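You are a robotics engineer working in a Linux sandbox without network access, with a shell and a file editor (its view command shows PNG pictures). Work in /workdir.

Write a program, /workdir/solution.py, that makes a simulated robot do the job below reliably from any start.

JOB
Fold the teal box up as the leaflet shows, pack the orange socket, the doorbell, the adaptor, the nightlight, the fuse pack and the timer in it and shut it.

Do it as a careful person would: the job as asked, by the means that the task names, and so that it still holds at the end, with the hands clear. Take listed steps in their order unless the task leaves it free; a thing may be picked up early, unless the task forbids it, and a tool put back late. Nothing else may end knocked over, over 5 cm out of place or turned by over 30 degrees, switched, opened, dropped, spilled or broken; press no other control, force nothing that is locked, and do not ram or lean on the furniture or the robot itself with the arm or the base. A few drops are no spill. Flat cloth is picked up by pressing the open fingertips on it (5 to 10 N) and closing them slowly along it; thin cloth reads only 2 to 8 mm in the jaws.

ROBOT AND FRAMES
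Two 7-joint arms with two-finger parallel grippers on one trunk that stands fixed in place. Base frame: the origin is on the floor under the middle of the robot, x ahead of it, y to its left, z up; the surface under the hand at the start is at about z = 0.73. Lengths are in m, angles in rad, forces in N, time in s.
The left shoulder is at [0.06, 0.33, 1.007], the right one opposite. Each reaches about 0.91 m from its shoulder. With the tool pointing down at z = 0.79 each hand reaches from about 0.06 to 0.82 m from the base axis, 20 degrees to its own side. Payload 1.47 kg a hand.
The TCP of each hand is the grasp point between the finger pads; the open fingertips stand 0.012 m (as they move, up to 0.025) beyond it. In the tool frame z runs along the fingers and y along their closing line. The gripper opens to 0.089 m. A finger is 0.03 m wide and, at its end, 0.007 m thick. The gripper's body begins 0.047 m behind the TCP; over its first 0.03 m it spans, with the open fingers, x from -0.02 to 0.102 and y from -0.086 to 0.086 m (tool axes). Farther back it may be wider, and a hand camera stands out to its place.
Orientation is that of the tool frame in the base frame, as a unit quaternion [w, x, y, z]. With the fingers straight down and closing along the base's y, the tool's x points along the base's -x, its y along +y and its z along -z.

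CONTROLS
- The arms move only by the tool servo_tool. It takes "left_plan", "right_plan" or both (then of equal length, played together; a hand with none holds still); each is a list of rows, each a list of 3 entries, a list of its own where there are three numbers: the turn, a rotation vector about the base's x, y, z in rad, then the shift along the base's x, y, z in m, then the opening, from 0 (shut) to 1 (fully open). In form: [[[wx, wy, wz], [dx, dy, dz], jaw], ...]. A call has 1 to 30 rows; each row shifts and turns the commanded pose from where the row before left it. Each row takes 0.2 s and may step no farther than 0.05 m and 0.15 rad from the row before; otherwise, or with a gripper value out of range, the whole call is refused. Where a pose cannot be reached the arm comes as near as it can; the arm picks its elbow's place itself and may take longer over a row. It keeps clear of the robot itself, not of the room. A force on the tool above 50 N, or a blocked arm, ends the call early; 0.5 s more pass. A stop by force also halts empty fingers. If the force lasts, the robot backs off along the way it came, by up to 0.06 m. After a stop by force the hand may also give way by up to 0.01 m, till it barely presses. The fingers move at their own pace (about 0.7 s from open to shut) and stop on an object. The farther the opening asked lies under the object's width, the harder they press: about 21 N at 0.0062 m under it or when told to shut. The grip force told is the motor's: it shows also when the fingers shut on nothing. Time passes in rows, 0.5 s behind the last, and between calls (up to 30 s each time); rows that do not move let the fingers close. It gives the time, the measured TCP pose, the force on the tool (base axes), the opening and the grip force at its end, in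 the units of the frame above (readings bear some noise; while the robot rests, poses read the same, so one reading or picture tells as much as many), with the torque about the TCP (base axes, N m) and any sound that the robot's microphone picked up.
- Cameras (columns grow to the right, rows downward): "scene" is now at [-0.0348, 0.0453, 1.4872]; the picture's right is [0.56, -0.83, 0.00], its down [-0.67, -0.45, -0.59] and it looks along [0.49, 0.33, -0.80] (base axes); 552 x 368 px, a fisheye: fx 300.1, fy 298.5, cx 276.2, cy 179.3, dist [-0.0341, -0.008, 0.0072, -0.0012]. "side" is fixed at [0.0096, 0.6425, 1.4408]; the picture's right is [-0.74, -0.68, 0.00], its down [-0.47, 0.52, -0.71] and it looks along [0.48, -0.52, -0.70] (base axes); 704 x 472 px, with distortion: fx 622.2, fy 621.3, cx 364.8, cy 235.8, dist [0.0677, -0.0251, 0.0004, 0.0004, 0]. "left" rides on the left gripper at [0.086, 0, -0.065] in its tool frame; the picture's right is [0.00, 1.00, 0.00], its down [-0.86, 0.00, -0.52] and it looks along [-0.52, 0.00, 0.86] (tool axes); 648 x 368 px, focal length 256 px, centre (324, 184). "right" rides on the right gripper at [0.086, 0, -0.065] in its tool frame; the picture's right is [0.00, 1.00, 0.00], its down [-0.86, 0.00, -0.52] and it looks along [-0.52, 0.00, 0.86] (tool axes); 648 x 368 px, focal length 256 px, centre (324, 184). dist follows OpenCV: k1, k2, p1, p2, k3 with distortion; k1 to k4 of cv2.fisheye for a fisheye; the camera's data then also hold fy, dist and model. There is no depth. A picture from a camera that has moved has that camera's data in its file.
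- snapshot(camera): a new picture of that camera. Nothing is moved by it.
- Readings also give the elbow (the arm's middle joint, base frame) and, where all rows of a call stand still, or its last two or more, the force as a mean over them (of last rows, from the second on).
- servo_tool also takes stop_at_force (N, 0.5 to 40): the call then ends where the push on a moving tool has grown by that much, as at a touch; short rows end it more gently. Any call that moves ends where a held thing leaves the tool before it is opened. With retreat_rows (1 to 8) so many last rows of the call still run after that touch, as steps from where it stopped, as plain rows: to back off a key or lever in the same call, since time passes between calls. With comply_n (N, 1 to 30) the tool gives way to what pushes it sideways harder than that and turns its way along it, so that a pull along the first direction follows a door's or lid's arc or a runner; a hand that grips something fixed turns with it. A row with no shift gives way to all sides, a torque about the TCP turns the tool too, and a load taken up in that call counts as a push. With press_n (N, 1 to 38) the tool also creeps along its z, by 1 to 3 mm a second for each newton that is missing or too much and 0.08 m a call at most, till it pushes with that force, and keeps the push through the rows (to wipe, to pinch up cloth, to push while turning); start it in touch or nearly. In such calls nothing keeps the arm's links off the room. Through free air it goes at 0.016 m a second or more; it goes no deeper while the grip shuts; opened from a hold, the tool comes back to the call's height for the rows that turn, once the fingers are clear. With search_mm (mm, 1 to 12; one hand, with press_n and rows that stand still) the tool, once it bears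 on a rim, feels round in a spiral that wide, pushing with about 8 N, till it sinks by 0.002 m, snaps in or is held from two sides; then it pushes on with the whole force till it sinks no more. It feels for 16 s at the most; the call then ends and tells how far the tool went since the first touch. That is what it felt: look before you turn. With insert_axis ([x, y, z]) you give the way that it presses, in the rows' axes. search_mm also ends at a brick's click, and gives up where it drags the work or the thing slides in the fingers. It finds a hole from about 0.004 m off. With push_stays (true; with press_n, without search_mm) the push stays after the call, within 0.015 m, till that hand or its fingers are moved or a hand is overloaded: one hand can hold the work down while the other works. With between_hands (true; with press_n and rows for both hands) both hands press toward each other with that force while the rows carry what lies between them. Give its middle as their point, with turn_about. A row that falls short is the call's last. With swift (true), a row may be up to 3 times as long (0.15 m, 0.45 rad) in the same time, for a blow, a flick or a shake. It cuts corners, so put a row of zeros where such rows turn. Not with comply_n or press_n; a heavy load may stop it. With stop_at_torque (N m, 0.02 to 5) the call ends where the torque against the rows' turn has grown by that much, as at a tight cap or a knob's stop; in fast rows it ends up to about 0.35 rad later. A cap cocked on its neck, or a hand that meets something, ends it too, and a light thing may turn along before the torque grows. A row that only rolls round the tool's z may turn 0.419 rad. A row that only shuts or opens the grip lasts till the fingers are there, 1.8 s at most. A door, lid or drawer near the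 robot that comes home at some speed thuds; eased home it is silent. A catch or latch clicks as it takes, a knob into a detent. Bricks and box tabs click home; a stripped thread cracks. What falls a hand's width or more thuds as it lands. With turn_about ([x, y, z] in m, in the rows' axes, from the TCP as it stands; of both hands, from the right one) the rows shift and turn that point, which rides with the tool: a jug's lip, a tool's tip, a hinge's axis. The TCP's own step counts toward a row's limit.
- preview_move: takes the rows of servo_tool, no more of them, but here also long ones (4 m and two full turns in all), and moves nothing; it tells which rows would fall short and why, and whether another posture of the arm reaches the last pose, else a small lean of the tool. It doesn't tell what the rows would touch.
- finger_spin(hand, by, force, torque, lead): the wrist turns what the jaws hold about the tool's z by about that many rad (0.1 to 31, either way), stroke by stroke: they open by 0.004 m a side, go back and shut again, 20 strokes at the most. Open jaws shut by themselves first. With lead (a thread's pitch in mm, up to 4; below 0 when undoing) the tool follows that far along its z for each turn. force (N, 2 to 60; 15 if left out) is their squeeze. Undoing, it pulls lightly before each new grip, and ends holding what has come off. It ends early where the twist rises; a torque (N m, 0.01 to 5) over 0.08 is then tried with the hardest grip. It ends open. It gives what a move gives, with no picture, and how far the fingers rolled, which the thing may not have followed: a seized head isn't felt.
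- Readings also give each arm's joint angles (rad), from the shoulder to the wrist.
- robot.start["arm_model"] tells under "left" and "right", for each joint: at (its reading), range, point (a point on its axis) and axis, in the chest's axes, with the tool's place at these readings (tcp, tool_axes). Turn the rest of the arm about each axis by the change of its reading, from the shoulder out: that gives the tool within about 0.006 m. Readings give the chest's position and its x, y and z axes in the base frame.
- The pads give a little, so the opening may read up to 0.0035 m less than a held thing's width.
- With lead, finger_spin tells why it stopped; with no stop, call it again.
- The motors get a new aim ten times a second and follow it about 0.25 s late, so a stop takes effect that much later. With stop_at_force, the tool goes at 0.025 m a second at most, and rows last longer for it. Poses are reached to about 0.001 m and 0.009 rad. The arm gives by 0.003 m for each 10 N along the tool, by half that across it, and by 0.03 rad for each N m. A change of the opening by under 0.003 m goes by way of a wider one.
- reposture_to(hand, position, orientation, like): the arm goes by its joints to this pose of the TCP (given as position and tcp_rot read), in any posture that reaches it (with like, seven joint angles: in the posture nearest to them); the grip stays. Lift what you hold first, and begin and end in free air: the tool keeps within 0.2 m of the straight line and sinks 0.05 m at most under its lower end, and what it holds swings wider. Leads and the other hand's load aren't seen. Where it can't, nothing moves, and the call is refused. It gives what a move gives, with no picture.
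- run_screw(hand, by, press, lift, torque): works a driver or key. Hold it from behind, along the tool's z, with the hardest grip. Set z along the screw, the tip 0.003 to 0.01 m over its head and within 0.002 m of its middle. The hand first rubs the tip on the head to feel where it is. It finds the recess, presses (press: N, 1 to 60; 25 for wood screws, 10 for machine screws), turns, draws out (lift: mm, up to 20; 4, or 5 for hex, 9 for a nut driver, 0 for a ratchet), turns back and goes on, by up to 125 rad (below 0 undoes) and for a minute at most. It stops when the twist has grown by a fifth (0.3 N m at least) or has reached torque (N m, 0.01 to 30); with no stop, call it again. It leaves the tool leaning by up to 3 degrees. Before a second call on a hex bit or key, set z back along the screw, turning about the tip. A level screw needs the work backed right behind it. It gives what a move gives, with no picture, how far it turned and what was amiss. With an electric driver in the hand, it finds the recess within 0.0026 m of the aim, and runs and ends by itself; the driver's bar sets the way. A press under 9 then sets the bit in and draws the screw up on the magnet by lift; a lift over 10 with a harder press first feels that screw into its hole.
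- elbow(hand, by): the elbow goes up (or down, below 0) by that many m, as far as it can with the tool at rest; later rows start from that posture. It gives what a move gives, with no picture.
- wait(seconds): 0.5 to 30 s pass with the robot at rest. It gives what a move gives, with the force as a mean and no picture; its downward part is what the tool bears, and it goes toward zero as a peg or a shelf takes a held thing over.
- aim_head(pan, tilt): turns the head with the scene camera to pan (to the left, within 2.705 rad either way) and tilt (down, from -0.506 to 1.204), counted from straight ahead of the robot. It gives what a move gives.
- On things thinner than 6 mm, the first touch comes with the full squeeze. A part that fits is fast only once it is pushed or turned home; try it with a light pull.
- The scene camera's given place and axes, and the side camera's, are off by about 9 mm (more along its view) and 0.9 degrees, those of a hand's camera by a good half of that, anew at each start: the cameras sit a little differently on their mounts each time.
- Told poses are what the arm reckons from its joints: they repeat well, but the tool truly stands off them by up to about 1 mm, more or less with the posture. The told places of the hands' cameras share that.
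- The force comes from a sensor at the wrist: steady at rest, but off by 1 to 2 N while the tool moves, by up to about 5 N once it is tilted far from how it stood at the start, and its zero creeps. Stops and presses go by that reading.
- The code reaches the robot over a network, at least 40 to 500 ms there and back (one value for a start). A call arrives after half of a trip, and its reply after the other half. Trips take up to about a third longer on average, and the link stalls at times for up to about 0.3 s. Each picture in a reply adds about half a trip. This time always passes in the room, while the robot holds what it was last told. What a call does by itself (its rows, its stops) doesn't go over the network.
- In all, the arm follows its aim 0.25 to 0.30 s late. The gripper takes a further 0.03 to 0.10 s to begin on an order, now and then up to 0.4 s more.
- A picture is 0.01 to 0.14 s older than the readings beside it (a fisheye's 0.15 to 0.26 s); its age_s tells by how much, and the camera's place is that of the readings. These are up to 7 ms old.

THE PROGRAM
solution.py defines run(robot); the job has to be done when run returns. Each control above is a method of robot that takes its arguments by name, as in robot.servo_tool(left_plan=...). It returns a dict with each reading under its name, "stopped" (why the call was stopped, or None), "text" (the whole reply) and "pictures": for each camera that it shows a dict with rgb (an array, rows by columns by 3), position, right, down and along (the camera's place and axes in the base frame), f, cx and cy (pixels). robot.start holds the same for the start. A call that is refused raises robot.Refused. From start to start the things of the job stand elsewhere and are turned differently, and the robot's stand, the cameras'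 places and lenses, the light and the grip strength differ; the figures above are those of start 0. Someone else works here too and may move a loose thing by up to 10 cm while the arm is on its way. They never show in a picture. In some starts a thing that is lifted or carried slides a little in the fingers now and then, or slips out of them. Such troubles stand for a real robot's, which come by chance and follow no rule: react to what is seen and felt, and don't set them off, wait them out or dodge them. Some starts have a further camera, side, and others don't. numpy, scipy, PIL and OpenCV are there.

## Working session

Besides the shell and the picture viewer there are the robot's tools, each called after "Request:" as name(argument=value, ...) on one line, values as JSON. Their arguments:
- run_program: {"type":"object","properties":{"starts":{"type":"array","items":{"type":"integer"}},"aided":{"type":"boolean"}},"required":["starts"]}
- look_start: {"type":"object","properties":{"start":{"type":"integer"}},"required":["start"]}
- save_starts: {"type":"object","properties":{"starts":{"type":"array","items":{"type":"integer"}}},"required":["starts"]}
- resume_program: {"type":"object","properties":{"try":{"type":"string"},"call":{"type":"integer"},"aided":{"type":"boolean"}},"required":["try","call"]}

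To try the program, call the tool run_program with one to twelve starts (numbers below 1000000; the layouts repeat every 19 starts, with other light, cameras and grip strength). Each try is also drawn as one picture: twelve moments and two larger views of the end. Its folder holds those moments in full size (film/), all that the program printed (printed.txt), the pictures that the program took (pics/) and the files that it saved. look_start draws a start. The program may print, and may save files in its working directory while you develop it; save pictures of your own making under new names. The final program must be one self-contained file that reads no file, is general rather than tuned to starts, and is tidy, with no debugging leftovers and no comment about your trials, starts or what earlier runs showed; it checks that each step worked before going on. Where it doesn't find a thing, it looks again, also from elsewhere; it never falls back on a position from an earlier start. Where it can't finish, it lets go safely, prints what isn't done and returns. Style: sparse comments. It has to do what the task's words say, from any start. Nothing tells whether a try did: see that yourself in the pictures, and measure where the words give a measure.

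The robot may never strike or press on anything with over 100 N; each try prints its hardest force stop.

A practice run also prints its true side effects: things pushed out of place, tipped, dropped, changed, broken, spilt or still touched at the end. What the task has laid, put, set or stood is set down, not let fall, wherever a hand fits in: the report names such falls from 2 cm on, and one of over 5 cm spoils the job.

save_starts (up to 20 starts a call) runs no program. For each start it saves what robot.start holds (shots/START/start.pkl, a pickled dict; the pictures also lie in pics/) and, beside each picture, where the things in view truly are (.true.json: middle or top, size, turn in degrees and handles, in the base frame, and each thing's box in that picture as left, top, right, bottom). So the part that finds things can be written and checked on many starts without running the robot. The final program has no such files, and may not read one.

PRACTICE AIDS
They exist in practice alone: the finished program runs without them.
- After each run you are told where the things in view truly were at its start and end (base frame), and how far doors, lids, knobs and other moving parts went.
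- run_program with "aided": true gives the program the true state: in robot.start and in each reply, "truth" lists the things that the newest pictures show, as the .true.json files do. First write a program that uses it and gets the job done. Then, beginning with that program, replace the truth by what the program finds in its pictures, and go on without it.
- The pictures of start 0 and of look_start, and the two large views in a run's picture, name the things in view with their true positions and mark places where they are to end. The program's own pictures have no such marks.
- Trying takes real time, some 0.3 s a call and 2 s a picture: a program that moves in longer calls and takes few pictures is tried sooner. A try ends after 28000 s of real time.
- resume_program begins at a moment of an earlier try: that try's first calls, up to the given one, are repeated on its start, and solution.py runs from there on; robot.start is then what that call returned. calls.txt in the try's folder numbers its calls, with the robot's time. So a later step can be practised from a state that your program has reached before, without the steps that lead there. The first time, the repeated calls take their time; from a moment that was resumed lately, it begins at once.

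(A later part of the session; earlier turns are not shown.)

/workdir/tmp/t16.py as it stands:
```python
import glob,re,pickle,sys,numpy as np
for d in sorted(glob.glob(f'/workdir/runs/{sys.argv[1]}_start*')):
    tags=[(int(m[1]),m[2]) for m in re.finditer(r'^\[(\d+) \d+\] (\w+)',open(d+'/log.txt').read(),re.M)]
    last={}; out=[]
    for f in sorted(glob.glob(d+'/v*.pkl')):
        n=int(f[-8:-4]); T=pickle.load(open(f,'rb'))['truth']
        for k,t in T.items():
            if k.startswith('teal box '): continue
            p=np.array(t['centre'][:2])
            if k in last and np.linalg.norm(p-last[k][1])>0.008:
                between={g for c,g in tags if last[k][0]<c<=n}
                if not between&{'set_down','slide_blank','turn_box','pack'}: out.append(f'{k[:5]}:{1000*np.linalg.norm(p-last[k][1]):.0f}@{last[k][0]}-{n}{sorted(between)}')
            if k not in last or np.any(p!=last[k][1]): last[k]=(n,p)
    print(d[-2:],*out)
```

```bash
cd /workdir; for d in runs/050_start*; do echo "${d: -2} $(grep -hE 'FAILED|NOT DONE|LOST|MOVED|False' $d/log.txt | cut -c1-90 | tr -s ' ' | tr '\n' ';') clicks:$(grep -o 'heard: [a-z, ]*' $d/log.txt | tr '\n' ' ')"; done | cut -c1-500; python3 tmp/t16.py 050 | cut -c1-200 | grep ':'; for n in 58 73; do echo "#### $n"; grep -E '^   fit' runs/050_start$n/log.txt | tail -16 | cut -c1-170; done
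```

```text
57  spot orange socket True MOVED 62 [373.6 418.1] 50 err [ 0.5 -0.4] -0; clicks:heard: click, click 
58  clicks:heard: click, click 
59  spot adaptor False ; spot adaptor True MOVED 88 [683.8 206.3] -70 err [ 1.1 -0.5] -0; clicks:heard: click, click 
60  spot timer True MOVED 79 [629.2 44.9] 172 err [ 0.8 -0. ] -0; spot timer True MOVED 22 [562.8 322.9] 147 err [ 1.6 -1.1] -0; clicks:heard: click, click 
64  spot fuse pack True MOVED 95 [494.7 415.3] 79 err [2.5 1.2] 0; clicks:heard: click, click 
66  spot fuse pack False ; clicks:heard: click, click 
68  spot adaptor False ; spot adaptor False ; spot adaptor False ; spot adaptor False ; spot adaptor False ; spot adaptor True MOVED 368 [366.2 48.3] 89 err [4.3 1.8] -1;== FAILED Failed('the adaptor could not be packed'); clicks:heard: click, click 
69  clicks:heard: click, click 
70  clicks:heard: click, click 
72  spot fuse pack True MOVED 85 [496.5 270.7] 117 err [-0.9 1. ] -0; clicks:heard: click, click 
73  spot nightlight False ; spot nightlight False ; spot nightlight True MOVED 86 [323.7 280.5] -93 err [ 2.6 -0.7] 0; LOST;== FAILED Failed('the box was lost from sight'); clicks:heard: click, click 
75  spot fuse pack False ; clicks:heard: click, click 
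58 teal :15@400-420['look_across', 'tuck_flap'] orang:20@400-420['look_across', 'tuck_flap'] adapt:16@400-420['look_across', 'tuck_flap'] night:21@400-420['look_across', 'tuck_flap'] fuse :14@400-420[
70 teal :11@98-119['leave_sides', 'lift_sides', 'look_down']
72 fuse :85@6-27['survey', 'take']
#### 58
   fit 234 [426.   -0.5] -1.8 sup((454), 630) 1s  err [ 2.  -0.4] -0.8 l=17/7 lf=72/61
   fit 247 [378.8  -1.4] 89.7 sup((516), 576) 0s  err [-0.4 -0.8] -0.3 
   fit 262 [378.5  -0.2] 89.7 sup((261), 351) 0s  err [ 0.8 -0.5] -0.3 
   fit 273 [378.3  -0.2] 89.6 sup((301), 350) 0s nightlight off [3. 8.] z0.743 0  err [1.8 0.7] -0.4 
   fit 287 [378.8  -0.4] 89.8 sup((327), 374) 0s nightlight off [3. 8.] z0.743 0  err [1.6 0.2] -0.2 
   fit 297 [378.4  -0.3] 89.7 sup((349), 449) 0s orange socket off [ 1.  -1.5] z0.743 0  err [1.7 0.6] -0.3 rbe=97/89
   fit 311 [381.3  -0.4] 89.8 sup((242), 334) 0s orange socket off [ 1.  -1.5] z0.743 0  err [ 1.6 -2.3] -0.2 rbe=97/89
   fit 318 [381.2  -0.4] 89.8 sup((316), 411) 0s doorbell off [ 1.  -3.5] z0.743 0  err [ 1.6 -2.2] -0.2 rbe=97/89
   fit 335 [378.2   0.1] 89.7 sup((240), 311) 0s doorbell off [ 1.  -3.5] z0.743 0  err [2.1 0.8] -0.3 rbe=97/89
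   fit 342 [378.4  -0.4] 89.7 sup((260), 346) 0s fuse pack off [2.  0.5] z0.743 -1  err [1.6 0.6] -0.3 rbe=97/89
   fit 358 [379.6  -1.4] 89.9 sup((221), 291) 0s fuse pack off [2.  0.5] z0.743 -1  err [ 0.6 -0.6] -0.1 rbe=97/89
   fit 365 [379.3  -1.3] 89.8 sup((262), 335) 0s adaptor off [ 0. -0.] z0.743 0  err [ 0.7 -0.3] -0.2 rbe=97/89
   fit 379 [379.4  -0.9] 89.9 sup((319), 410) 0s adaptor off [ 0. -0.] z0.743 0  err [ 1.1 -0.4] -0.1 
   fit 386 [379.  -1.] 89.9 sup((365), 476) 0s timer off [-1.  -1.2] z0.743 -1  err [1. 0.] -0.1 
   fit 401 [325.6  -1.3] 89.8 sup((314), 417) 2s  err [-0.3 -0.6] -0.2 l=84/20 lf=67/61 llw=88/56 rlw=88/57
   fit 421 [324.1  12.6] 99.2 sup((381), 469) 1s  err [-1.4  0.2] 0.2 l=80/80 llw=88/56 rlw=88/57
#### 73
   fit 229 [391.5  -1.6] 3.1 sup((469), 518) 1s  err [-0.6 -0.6] 0.1 bw=44/44 l=7/7
   fit 265 [390.3  -0.7] 3.3 sup((487), 539) 1s  err [-0.8 -0.6] 0.3 llw=55/55 rlw=55/55
   fit 284 [390.6  -0.1] 3.5 sup((446), 557) 1s  err [-0.5 -1.1] 0.5 l=16/7 lf=43/61
   fit 298 [359.2   0.4] 90.1 sup((545), 575) 0s  err [-0.6  0.8] 0.1 
   fit 335 [359.4  -0.2] 90.0 sup((391), 443) 0s  err [-1.2  0.6] -0.0 
   fit 345 [359.1  -0. ] 90.1 sup((405), 477) 0s nightlight off [-3. -1.] z0.743 0  err [-1.   0.9] 0.1 lbe=98/89
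   fit 358 [359.6   1.9] 89.8 sup((252), 319) 0s nightlight off [-3. -1.] z0.743 0  err [0.9 0.4] -0.2 lbe=98/89
   fit 369 [359.1   0.2] 90.0 sup((277), 372) 0s orange socket off [ 2.  -2.5] z0.743 -1  err [-0.8  0.9] 0.0 rbe=97/89
   fit 381 [359.4  -0.9] 90.1 sup((218), 308) 0s orange socket off [ 2.  -2.5] z0.743 -1  err [-1.9  0.6] 0.1 rbe=97/89
   fit 388 [359.1  -0.6] 90.0 sup((273), 349) 0s doorbell off [-2.   2.5] z0.743 0  err [-1.6  0.9] 0.0 rbe=97/89
   fit 401 [359.4  -0.6] 90.0 sup((261), 386) 0s doorbell off [-2.   2.5] z0.743 0  err [-1.6  0.6] -0.0 rbe=97/89
   fit 408 [358.9  -0.6] 90.0 sup((303), 430) 0s fuse pack off [-2.   0.5] z0.743 0  err [-1.6  1.1] -0.0 rbe=97/89
   fit 421 [359.5   0.7] 89.9 sup((226), 308) 0s fuse pack off [-2.   0.5] z0.743 0  err [-0.3  0.5] -0.1 rbe=97/89
   fit 429 [359.4   0.2] 90.0 sup((268), 355) 0s adaptor off [ 0. -0.] z0.743 0  err [-0.8  0.6] -0.0 rbe=97/89
   fit 445 [359.6   0.4] 90.1 sup((329), 427) 0s adaptor off [ 0. -0.] z0.743 0  err [-0.6  0.4] 0.1 lbe=98/89
   fit 452 [359.2   0.3] 90.1 sup((369), 484) 0s timer off [-2.  0.] z0.743 0  err [-0.7  0.8] 0.1 lbe=98/89
```

```bash
cd /workdir && for n in 58 73 66 57; do echo "#### $n"; awk '/^== 12/,/^== 13/' runs/050_start$n/log.txt | grep -E '^\[|fit' | sed -E 's/ J\[[^]]*\]//g; s/ e\[[^]]*\]//g; s/ +/ /g' | cut -c1-150 | head -10; done; for d in runs/050_start*; do echo ${d: -2} $(awk '/^== 11/,/^== 13/' $d/log.txt | grep fit | tail -2 | grep -oE '\[[-0-9. ]+\] [-0-9.]+ sup' | tr -s ' ') $(awk '/^== 7/,/^== 10/' $d/log.txt | grep -oE '(bw|l|lf)=[0-9/]+'); done
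```

```text
#### 58
[389 913] lower_lid:1285 |l [ 145.4 -205.8 125. ] F[ 0.7 0.8 -0.2] g50.8 |r [-146.1 -205.9 124.9] F[ 0. -0.4 -0.3] g50.8 || left hand out of reach, ap
[390 917] lower_lid:1286 |l [ 92.3 -202.6 128.6] F[4.5 0.4 0.1] g51.2 |r [ -92.1 -201.9 129.2] F[-3.3 -0.8 0.1] g51.2
[391 920] lower_lid:1289 |l [ 100.4 -113.6 166.1] F[3.4 0. 0.4] g30.7 |r [-100.1 -113.2 167.1] F[-3.2 -0.6 0.4] g31.4
[392 923] lower_lid:1289 |l [101.7 -40. 158.8] F[ 4.2 -0.1 1. ] g30.4 |r [-101.3 -39.2 158.6] F[-2.9 -0.8 -0.1] g31.4
[393 926] lower_lid:1289 |l [100.2 -13. 135. ] F[3.4 0.2 0.9] g33.7 |r [-100.7 -12. 135.7] F[-3.1 0.4 0.3] g33.3
[394 929] lower_lid:1289 |l [ 98.8 -5.6 119.5] F[ 4.9 -3.5 10.3] g40.3 |r [-99.1 -5.4 119.5] F[-4.4 -4.5 9.5] g39.3
[395 931] lower_lid:1289 |l [ 97.7 -8.3 111.2] F[ 7.8 -6.3 26.9] g43.2 |r [-97.2 -7.5 111.4] F[-5.4 -7.4 23.9] g42.2
[398 957] lower_lid:1292 |l [129.3 2.8 163. ] F[ 1. 0.3 -0.4] g38.9 |r [-128.7 2.1 163.2] F[-0.4 -0.6 -1. ] g39.9
[399 960] look_across:1270 |l [170.1 -0.2 192.5] F[ 0.5 0. -0.6] g88.8 |r [-169.2 -0.5 192.2] F[ 0. -0.5 -0.5] g88.4
 fit 401 [325.6 -1.3] 89.8 sup((314), 417) 2s err [-0.3 -0.6] -0.2 l=84/20 lf=67/61 llw=88/56 rlw=88/57
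#### 73
[455 894] lower_lid:1285 |l [ 145.2 -203. 127.9] F[-0.6 0.2 0.5] g50.7 |r [-144.7 -202.8 127.5] F[ 0.7 0.3 -0.7] g50.7 || left hand out of reach, appr
[456 897] lower_lid:1286 |l [ 93.3 -199.2 130.6] F[ 2.4 -0. 0.7] g51.1 |r [ -92.3 -199.6 130.1] F[-2.8 -0.1 -0.4] g51.1
[457 900] lower_lid:1289 |l [ 100.4 -112.9 166.5] F[3.5 0.3 0.7] g30.4 |r [-100.8 -113.5 166.2] F[-2.5 -0.5 0.7] g30.0
[458 902] lower_lid:1289 |l [102.4 -39.8 158.1] F[ 2.6 -0.2 1.7] g30.4 |r [-101.9 -40.2 158.3] F[-2.3 0.6 1.3] g30.0
[459 905] lower_lid:1289 |l [102.1 -11.9 133.9] F[2.5 1. 1.3] g33.5 |r [-101.6 -13. 134.5] F[-2.3 0.5 1.6] g33.1
[460 907] lower_lid:1289 |l [100.9 -5.1 118.4] F[ 6.2 -2.3 12.1] g38.6 |r [-98.8 -6.4 119.4] F[-3.3 -3.5 11.3] g38.6
[461 909] lower_lid:1289 |l [ 99.1 -7.1 109.7] F[ 7.7 -6.5 25.2] g42.5 |r [-96. -8.9 110. ] F[-1.8 -9.1 23.4] g41.3
[464 934] lower_lid:1292 |l [128.9 1.9 162.7] F[-0.1 0.4 0.3] g39.8 |r [-128.8 2.3 162.8] F[-0.4 0.1 0.3] g39.4
[465 937] look_across:1270 |l [169. -0.9 191.9] F[-0.3 0.2 0.2] g88.9 |r [-168.7 -0.8 192.3] F[0.5 0.1 0.1] g88.5
#### 66
[367 800] lower_lid:1285 |l [ 144.9 -204.6 126.4] F[ 0.5 -0.4 0.5] g50.8 |r [-145.3 -204.3 125.4] F[ 0.9 -0.2 1.1] g50.8
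[368 803] lower_lid:1286 |l [ 93.6 -201.4 129.3] F[ 3.8 -0.7 0.7] g51.2 |r [ -92.4 -201.5 129.6] F[-3. -0.4 1.2] g51.2
[369 806] lower_lid:1289 |l [ 101.2 -113.8 165.6] F[ 3.9 -0.8 0.3] g30.1 |r [-100.1 -113.6 166.2] F[-3.2 -0.4 1.3] g30.1
[370 808] lower_lid:1289 |l [102.8 -40. 158.3] F[ 3.6 -1.1 1.1] g30.1 |r [-101.4 -39.4 158.4] F[-2. -0.9 1.5] g30.1
[371 811] lower_lid:1289 |l [102.3 -13.1 134.7] F[ 3.6 -0.2 0.7] g33.2 |r [-100.5 -12.1 135.6] F[-3.2 0.3 2.3] g32.9
[372 813] lower_lid:1289 |l [100.7 -1.2 112. ] F[ 1.6 -0.3 0. ] g37.2 |r [-99.2 -1. 112.2] F[-2.8 0.4 2.6] g38.1
[373 816] lower_lid:1289 |l [100.2 2.4 93.4] F[ 1.5 -1.3 1.5] g40.3 |r [-98.5 2.6 94.4] F[-0.5 -0.1 3.2] g39.7
[375 839] lower_lid:1292 |l [130. 2.8 163.2] F[ 0.3 -0.2 0.1] g39.1 |r [-128.4 3.1 163.6] F[ 0.5 -0.4 0.7] g39.1
[376 842] look_across:1270 |l [169.9 -0.5 192. ] F[ 0.2 -0.3 0. ] g88.3 |r [-168.3 -0. 192.6] F[ 0.9 -0.4 0.7] g88.7
 fit 378 [370.5 -0.8] 90.6 sup((442), 525) 1s err [-0.8 -0.5] -0.4 l=64/63 lbe=97/90 rbe=97/90
#### 57
[414 901] lower_lid:1285 |l [ 145.5 -206.9 123.1] F[-0.2 -0.3 0.5] g50.8 |r [-145. -207.9 123.9] F[-0.1 -0.3 1.1] g50.8
[415 904] lower_lid:1286 |l [ 93.1 -204. 128. ] F[ 3. -0.9 0.7] g51.2 |r [ -92. -202.7 127.1] F[-3. -0.2 0.8] g51.2
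[416 907] lower_lid:1289 |l [ 100.5 -113.6 167.2] F[ 2.8 -0.7 1.2] g30.4 |r [-100. -112.7 166.5] F[-3. -0.4 2.5] g30.0
[417 909] lower_lid:1289 |l [102.2 -39.3 159.1] F[ 2.6 -0.2 1.1] g30.4 |r [-100.8 -39.1 158.5] F[-3.7 -0.4 2. ] g30.0
[418 912] lower_lid:1289 |l [102. -12. 135.2] F[2.9 0.6 0.8] g33.2 |r [-101.1 -12. 135.2] F[-2.5 0.1 2.4] g33.2
[419 915] lower_lid:1289 |l [100.4 -0.7 112.5] F[2.3 0.9 1.1] g37.7 |r [-99.5 0.1 112.7] F[-3. -0.9 1.3] g37.7
[420 918] lower_lid:1289 |l [99.3 2.3 94.2] F[0.4 0.6 1.4] g39.2 |r [-99.9 3.7 94. ] F[-1.3 -0.2 1.5] g39.2
[422 942] lower_lid:1292 |l [129.3 2.8 163.8] F[-0.1 -0.3 -0.1] g38.8 |r [-128.9 3.2 163.7] F[ 0. -0.2 0.8] g39.6
[425 947] look_across:1270 |l [169.5 -0.3 193.5] F[-0.6 -0.1 0.1] g88.8 |r [-168.9 0.6 192. ] F[ 0. -0.3 1.2] g88.8 || right hand out of reach, approa
 fit 427 [323.7 -0.5] 89.1 sup((399), 471) 1s err [ 0.5 -0.6] 0.1 l=67/66 lbe=97/90 rbe=98/90
57 [325.9 -1.1] 89.6 sup [323.7 -0.5] 89.1 sup bw=44/44 l=7/7 lf=61/60
58 [379. -1.] 89.9 sup [325.6 -1.3] 89.8 sup bw=44/44 l=7/7 l=17/7 lf=72/61
59 [423.3 -1. ] 90.1 sup [421.9 -0.4] 89.9 sup bw=44/44 l=7/7 lf=51/62
60 [378.4 -0.3] 90.0 sup [371.1 0.1] 90.2 sup bw=44/44 l=7/7 lf=61/61
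64 [379.8 -0.5] 90.2 sup [375.8 0.3] 90.4 sup bw=41/41 l=11/6 lf=52/62
66 [377.7 -1.7] 90.2 sup [370.5 -0.8] 90.6 sup bw=44/44 l=7/6 lf=51/61
68 [377. 1.4] 89.8 sup [377.7 1.3] 89.7 sup bw=44/44 l=7/7 lf=60/60
69 [380. -1.5] 89.7 sup [372.2 -1.3] 89.7 sup bw=44/44 l=6/6 lf=61/60
70 [332.1 2.2] 90.4 sup [322.2 1.7] 90.6 sup bw=44/44 l=7/6 lf=51/61
72 [342.2 0.1] 90.1 sup [340.4 -0.7] 89.7 sup bw=45/45 l=6/7 lf=52/61
73 [359.6 0.4] 90.1 sup [359.2 0.3] 90.1 sup bw=44/44 l=7/7 l=16/7 lf=43/61
75 [379.7 -0.4] 89.5 sup [378.2 0.7] 88.9 sup bw=44/44 l=7/7 lf=50/60
```

View /workdir/runs/050_start73/film.png

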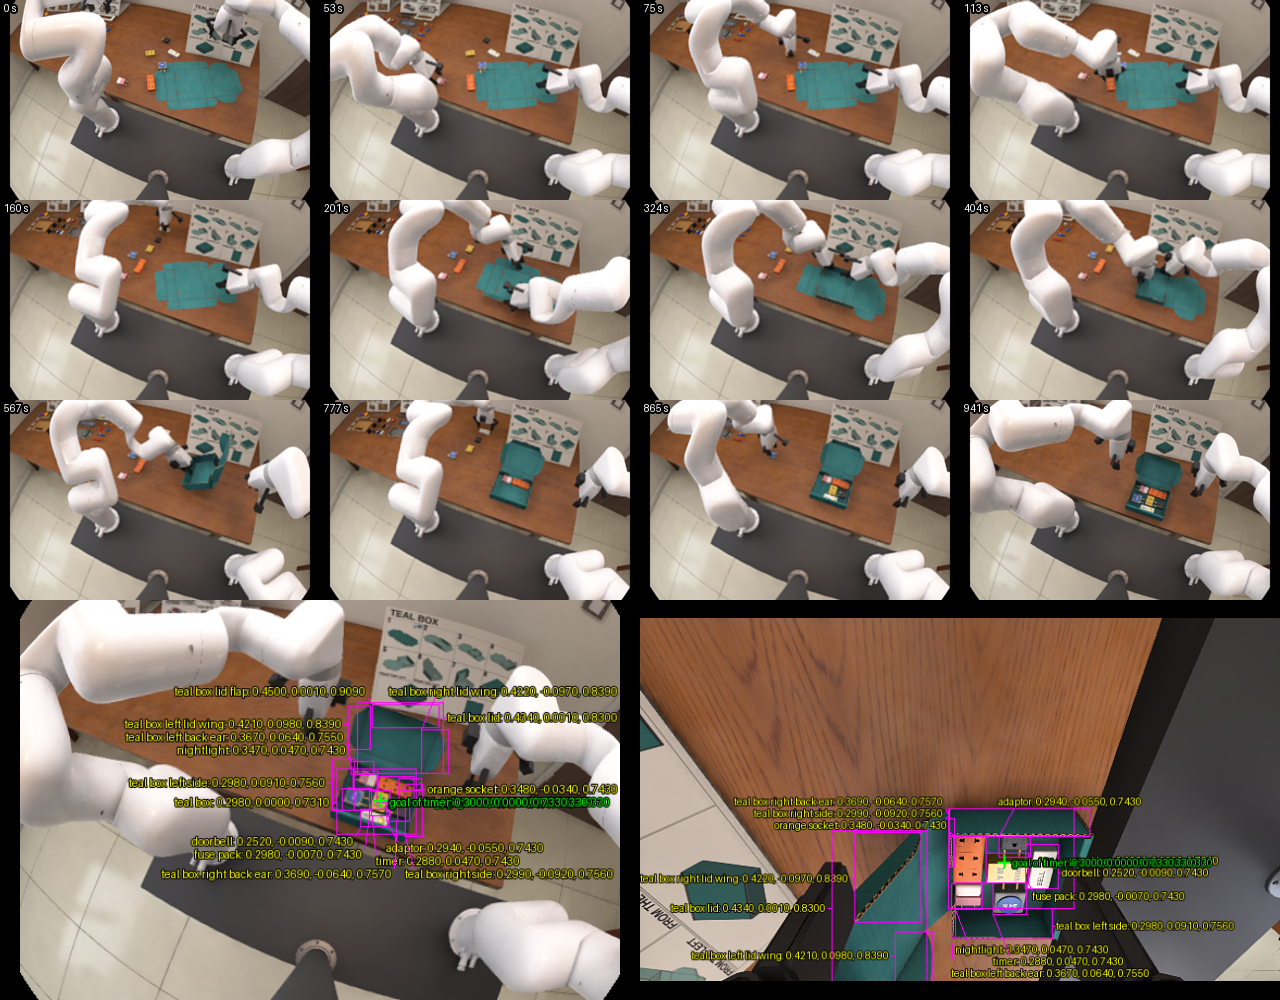

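```bash
cd /workdir && wc -l dev/*.py && cat dev/core.py
```

```text
    14 dev/cam.py
   237 dev/core.py
   122 dev/dbg.py
    14 dev/e1.py
    11 dev/e2.py
     4 dev/ed.py
   371 dev/fold.py
    21 dev/ghost.py
   206 dev/items.py
    92 dev/lib0.py
   188 dev/lid.py
   139 dev/lid_old.py
    16 dev/main.py
   196 dev/s1.py
   264 dev/see.py
    23 dev/show.py
    39 dev/table.py
   105 dev/things.py
    20 dev/v.py
   107 dev/work.py
  2189 total
import re
from collections import namedtuple
from contextlib import suppress
from functools import cached_property

import cv2
import numpy as np
from scipy.optimize import least_squares
from scipy.spatial.transform import Rotation

HANDS = ('left', 'right')
SIDE = {'left': 1, 'right': -1}
FULL_GAP = 88.8
TABLE = 0.73

Pose = namedtuple('Pose', 'p axes gap')


class Failed(Exception):
    pass


def sin(a):
    return np.sin(np.radians(a))


def cos(a):
    return np.cos(np.radians(a))


def turn(x=0., y=0., z=0.):
    return Rotation.from_rotvec(np.radians([x, y, z])).as_matrix()


def aim(az, lean_x=0., lean_y=0.):
    """Axes of a hand that points down, its camera at azimuth az, its wrist leaning along x and y."""
    return turn(-lean_y, lean_x) @ turn(z=az) @ np.diag([1., -1., -1.])


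def tip_depth(gap):
    """How far the fingertips stand beyond the TCP, in mm."""
    return np.sqrt(55 ** 2 - (gap / 2 - 8.9) ** 2) - 30


class Frame:
    """A frame whose own coordinates are in mm."""

    def __init__(self, origin, axes):
        self.origin, self.axes = np.array(origin, float), axes

    @classmethod
    def on_table(cls, x, y, yaw):
        return cls((x, y, TABLE), turn(z=yaw))

    @property
    def yaw(self):
        return np.degrees(np.arctan2(self.axes[1, 0], self.axes[0, 0]))

    def point(self, p):
        return self.origin + np.asarray(p, float) @ self.axes.T / 1000

    def local(self, p):
        return (np.asarray(p) - self.origin) @ self.axes * 1000

    def sub(self, p, axes=np.eye(3)):
        return Frame(self.point(p), self.axes @ axes)

    def swung(self, p, axes):
        """This frame, turned about its point p."""
        return self.sub(p, axes).sub(-np.asarray(p, float))

    def pose(self, p, axes, gap=0., at=(0, 0, 0), grip=False):
        """The pose that has the point `at` of the hand, counted from the middle of its fingertips, at p."""
        axes = self.axes @ axes
        off = np.array([at[0], at[1], at[2] + tip_depth(gap)]) / 1000
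        return Pose(self.point(p) - axes @ off, axes, 0. if grip else gap)


def raised(pose, by):
    return pose._replace(p=pose.p + (0, 0, by / 1000))


def drawn_back(pose, by):
    return pose._replace(p=pose.p - pose.axes[:, 2] * by / 1000)


def wrist_of(hand, pose):
    """The wrist's place, counted from the shoulder."""
    return pose.p - 0.247 * pose.axes[:, 2] - (0.06, 0.33 * SIDE[hand], 1.007)


def within_reach(hand, pose):
    wrist = wrist_of(hand, pose)
    axial, radial = wrist @ pose.axes[:, 2], np.linalg.norm(np.cross(wrist, pose.axes[:, 2]))
    twist = angles_of(hand, pose)[0] - np.degrees(np.arctan2(wrist[1], wrist[0]))
    return np.hypot(axial, radial - 0.076) < 0.63 and np.linalg.norm(wrist) > 0.24 and abs(twist) < 150


def clearance(pose, points):
    """Roughly how far the nearest of the points is from the hand, in mm."""
    x, y, z = Frame(pose.p, pose.axes).local(points).T
    behind = tip_depth(pose.gap) - z
    finger = pose.gap / 2 + 7 + 0.44 * np.maximum(behind, 0)
    parts = ((0, 16, finger, 0, 71), (0, 30, 60 + pose.gap / 3, 66, 130), (55, 52, 40, 68, 120), (0, 50, 50, 120, 320))
    return min(np.maximum.reduce([abs(x - middle) - deep, abs(y) - wide, start - behind, behind - end]).min()
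               for middle, deep, wide, start, end in parts)


def angles_of(hand, pose, twist=0.):
    """Inverse of aim, with the azimuth on the turn that is nearest to this twist of the wrist."""
    up = -pose.axes[:, 2]
    flat = np.hypot(up[0], up[1])
    lean = up[:2] / max(flat, 1e-9) * np.degrees(np.arctan2(flat, up[2]))
    x = turn(-lean[1], lean[0]).T @ pose.axes[:, 0]
    wrist = wrist_of(hand, pose)
    middle = np.degrees(np.arctan2(wrist[1], wrist[0])) + twist
    az = (np.degrees(np.arctan2(x[1], x[0])) - middle + 180) % 360 - 180 + middle
    return np.array([az, *lean])


class Arms:
    def __init__(self, robot):
        self.robot, self.state, self.clicks, self.at = robot, robot.start, 0, {}
        for hand in HANDS:
            self.at[hand] = self.measured(hand)

    def call(self, control, **arguments):
        reply = getattr(self.robot, control)(**arguments)
        self.clicks += ' '.join(re.findall(r'heard: (.*)', reply['text'])).count('click')
        if control != 'snapshot':
            self.state = reply
        return reply

    def measured(self, hand):
        w, x, y, z = self.state[hand + '_tcp_rot']
        gap = self.at[hand].gap if hand in self.at else min(self.gap(hand), FULL_GAP)
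        return Pose(np.array(self.state[hand + '_position']), Rotation.from_quat([x, y, z, w]).as_matrix(), gap)

    def gap(self, hand):
        return self.state[hand + '_finger_gap'] * 1000

    def force(self, hand):
        return np.array(self.state[hand + '_ft_force'])

    def shifted(self, hand, by=(0, 0, 0), gap=None):
        now = self.at[hand]
        return Pose(now.p + np.asarray(by) / 1000, now.axes, now.gap if gap is None else gap)

    def spread(self, ways, step):
        """The poses of each row. Ways of equal length keep in step."""
        legs = {}
        for hand, way in ways.items():
            way = [way] if isinstance(way, Pose) else list(way)
            ends = [self.at[hand]] + way
            twist = SIDE[hand] * np.degrees(self.state[hand + '_joint angles'][6]) / 2
            turns = [angles_of(hand, self.at[hand], twist)] + [angles_of(hand, pose) for pose in way]
            legs[hand] = [(a.p, b.p, s, t, b.gap) for a, b, s, t in zip(ends, ends[1:], turns, turns[1:])]
        counts = {hand: [int(np.ceil(max(1, np.linalg.norm(q - p) * 1000 / step,
                                         (abs(t[0] - s[0]) + np.linalg.norm((t - s)[1:])) / 8.1) - 1e-6))
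                         for p, q, s, t, _ in leg] for hand, leg in legs.items()}
        if len({len(c) for c in counts.values()}) == 1:
            counts = dict.fromkeys(counts, np.max(list(counts.values()), axis=0))
        return {hand: [Pose(p + (q - p) * k / n, aim(*(s + (t - s) * k / n)), gap)
                       for (p, q, s, t, gap), n in zip(leg, counts[hand]) for k in range(1, n + 1)]
                for hand, leg in legs.items()}

    def rows(self, hand, poses):
        return [[Rotation.from_matrix(b.axes @ a.axes.T).as_rotvec().tolist(), (b.p - a.p).tolist(),
                 float(np.clip(b.gap / FULL_GAP, 0, 1))] for a, b in zip([self.at[hand]] + poses, poses)]

    def raise_elbow(self, hand):
        """Rolling a hand drags its elbow aside, till in the end a joint runs out."""
        _, pitch, swivel = np.degrees(self.state[hand + '_joint angles'][:3])
        if abs(swivel) > 20 and abs(pitch) > 8:
            self.call('elbow', hand=hand, by=0.3)

    def swing(self, hand, pose, like):
        """Goes by the joints to a posture like this one, on ways where rows would flip the wrist over."""
        turned = np.roll(Rotation.from_matrix(pose.axes).as_quat(), 1)
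        with suppress(self.robot.Refused):
            self.call('reposture_to', hand=hand, position=pose.p.tolist(), orientation=turned.tolist(),
                      like=np.radians(like).tolist())
        self.at[hand] = self.measured(hand)

    def move(self, step=40., rest=1, in_air=False, **options):
        """Follows the ways given as left= and right=. Tells whether a touch ended the move."""
        ways = {hand: options.pop(hand) for hand in HANDS if hand in options}
        todo = self.spread(ways, step)
        length = max(map(len, todo.values())) + rest
        todo = {hand: poses + poses[-1:] * (length - len(poses)) for hand, poses in todo.items()}
        hitches, count = 0, 15 if in_air else 30
        while any(todo.values()):
            self.call('servo_tool', **{hand + '_plan': self.rows(hand, poses[:count]) for hand, poses in todo.items()},
                      **options)
            text, stopped = self.state['text'], self.state['stopped']
            row = re.search(r'stopped in row (\d+)', text)
            done = int(row.group(1)) if stopped and row else count
            for hand, poses in todo.items():
                self.at[hand] = poses[:done][-1]
                if stopped or hand + ' hand out of reach' in text:
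                    self.at[hand] = self.measured(hand)
            if stopped and 'held thing' in text and hitches < 12:
                hitches += 1
                todo = self.spread({hand: poses[max(done - 2, 0):] or poses[-1:] for hand, poses in todo.items()}, 48)
                length = max(map(len, todo.values()))
                todo = {hand: poses + poses[-1:] * (length - len(poses)) for hand, poses in todo.items()}
                continue
            if stopped and 'stop_at_force' in options and 'as much as was asked' in text:
                return True
            if stopped:
                raise Failed('a move was stopped: ' + str(stopped))
            for hand, poses in todo.items():
                if np.linalg.norm(self.at[hand].p - poses[:count][-1].p) > 0.004:
                    raise Failed(f'the {hand} hand cannot reach its place')
            todo = {hand: poses[count:] for hand, poses in todo.items()}
            for hand in todo if in_air else ():
                self.raise_elbow(hand)
        return False

    def both(self, way, **options):
        """Moves both hands; `way` gives each its way from its side, 1 for the left and -1 for the right."""
        return self.move(left=way(1), right=way(-1), **options)

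    def travel(self, **ways):
        """A move through free air, after which the hands' places are reckoned anew."""
        self.move(rest=2, in_air=True, **ways)
        self.at.update({hand: self.measured(hand) for hand in ways})

    def lifted(self, hand, height):
        """The pose straight above the present one with the TCP at least that high over the table."""
        return raised(self.at[hand], max(0, height - (self.at[hand].p[2] - TABLE) * 1000))

    def jaws(self, rest=2, **gaps):
        self.move(rest=rest, **{hand: self.shifted(hand, gap=gap) for hand, gap in gaps.items()})

    def wait(self, seconds):
        self.call('wait', seconds=seconds)
```

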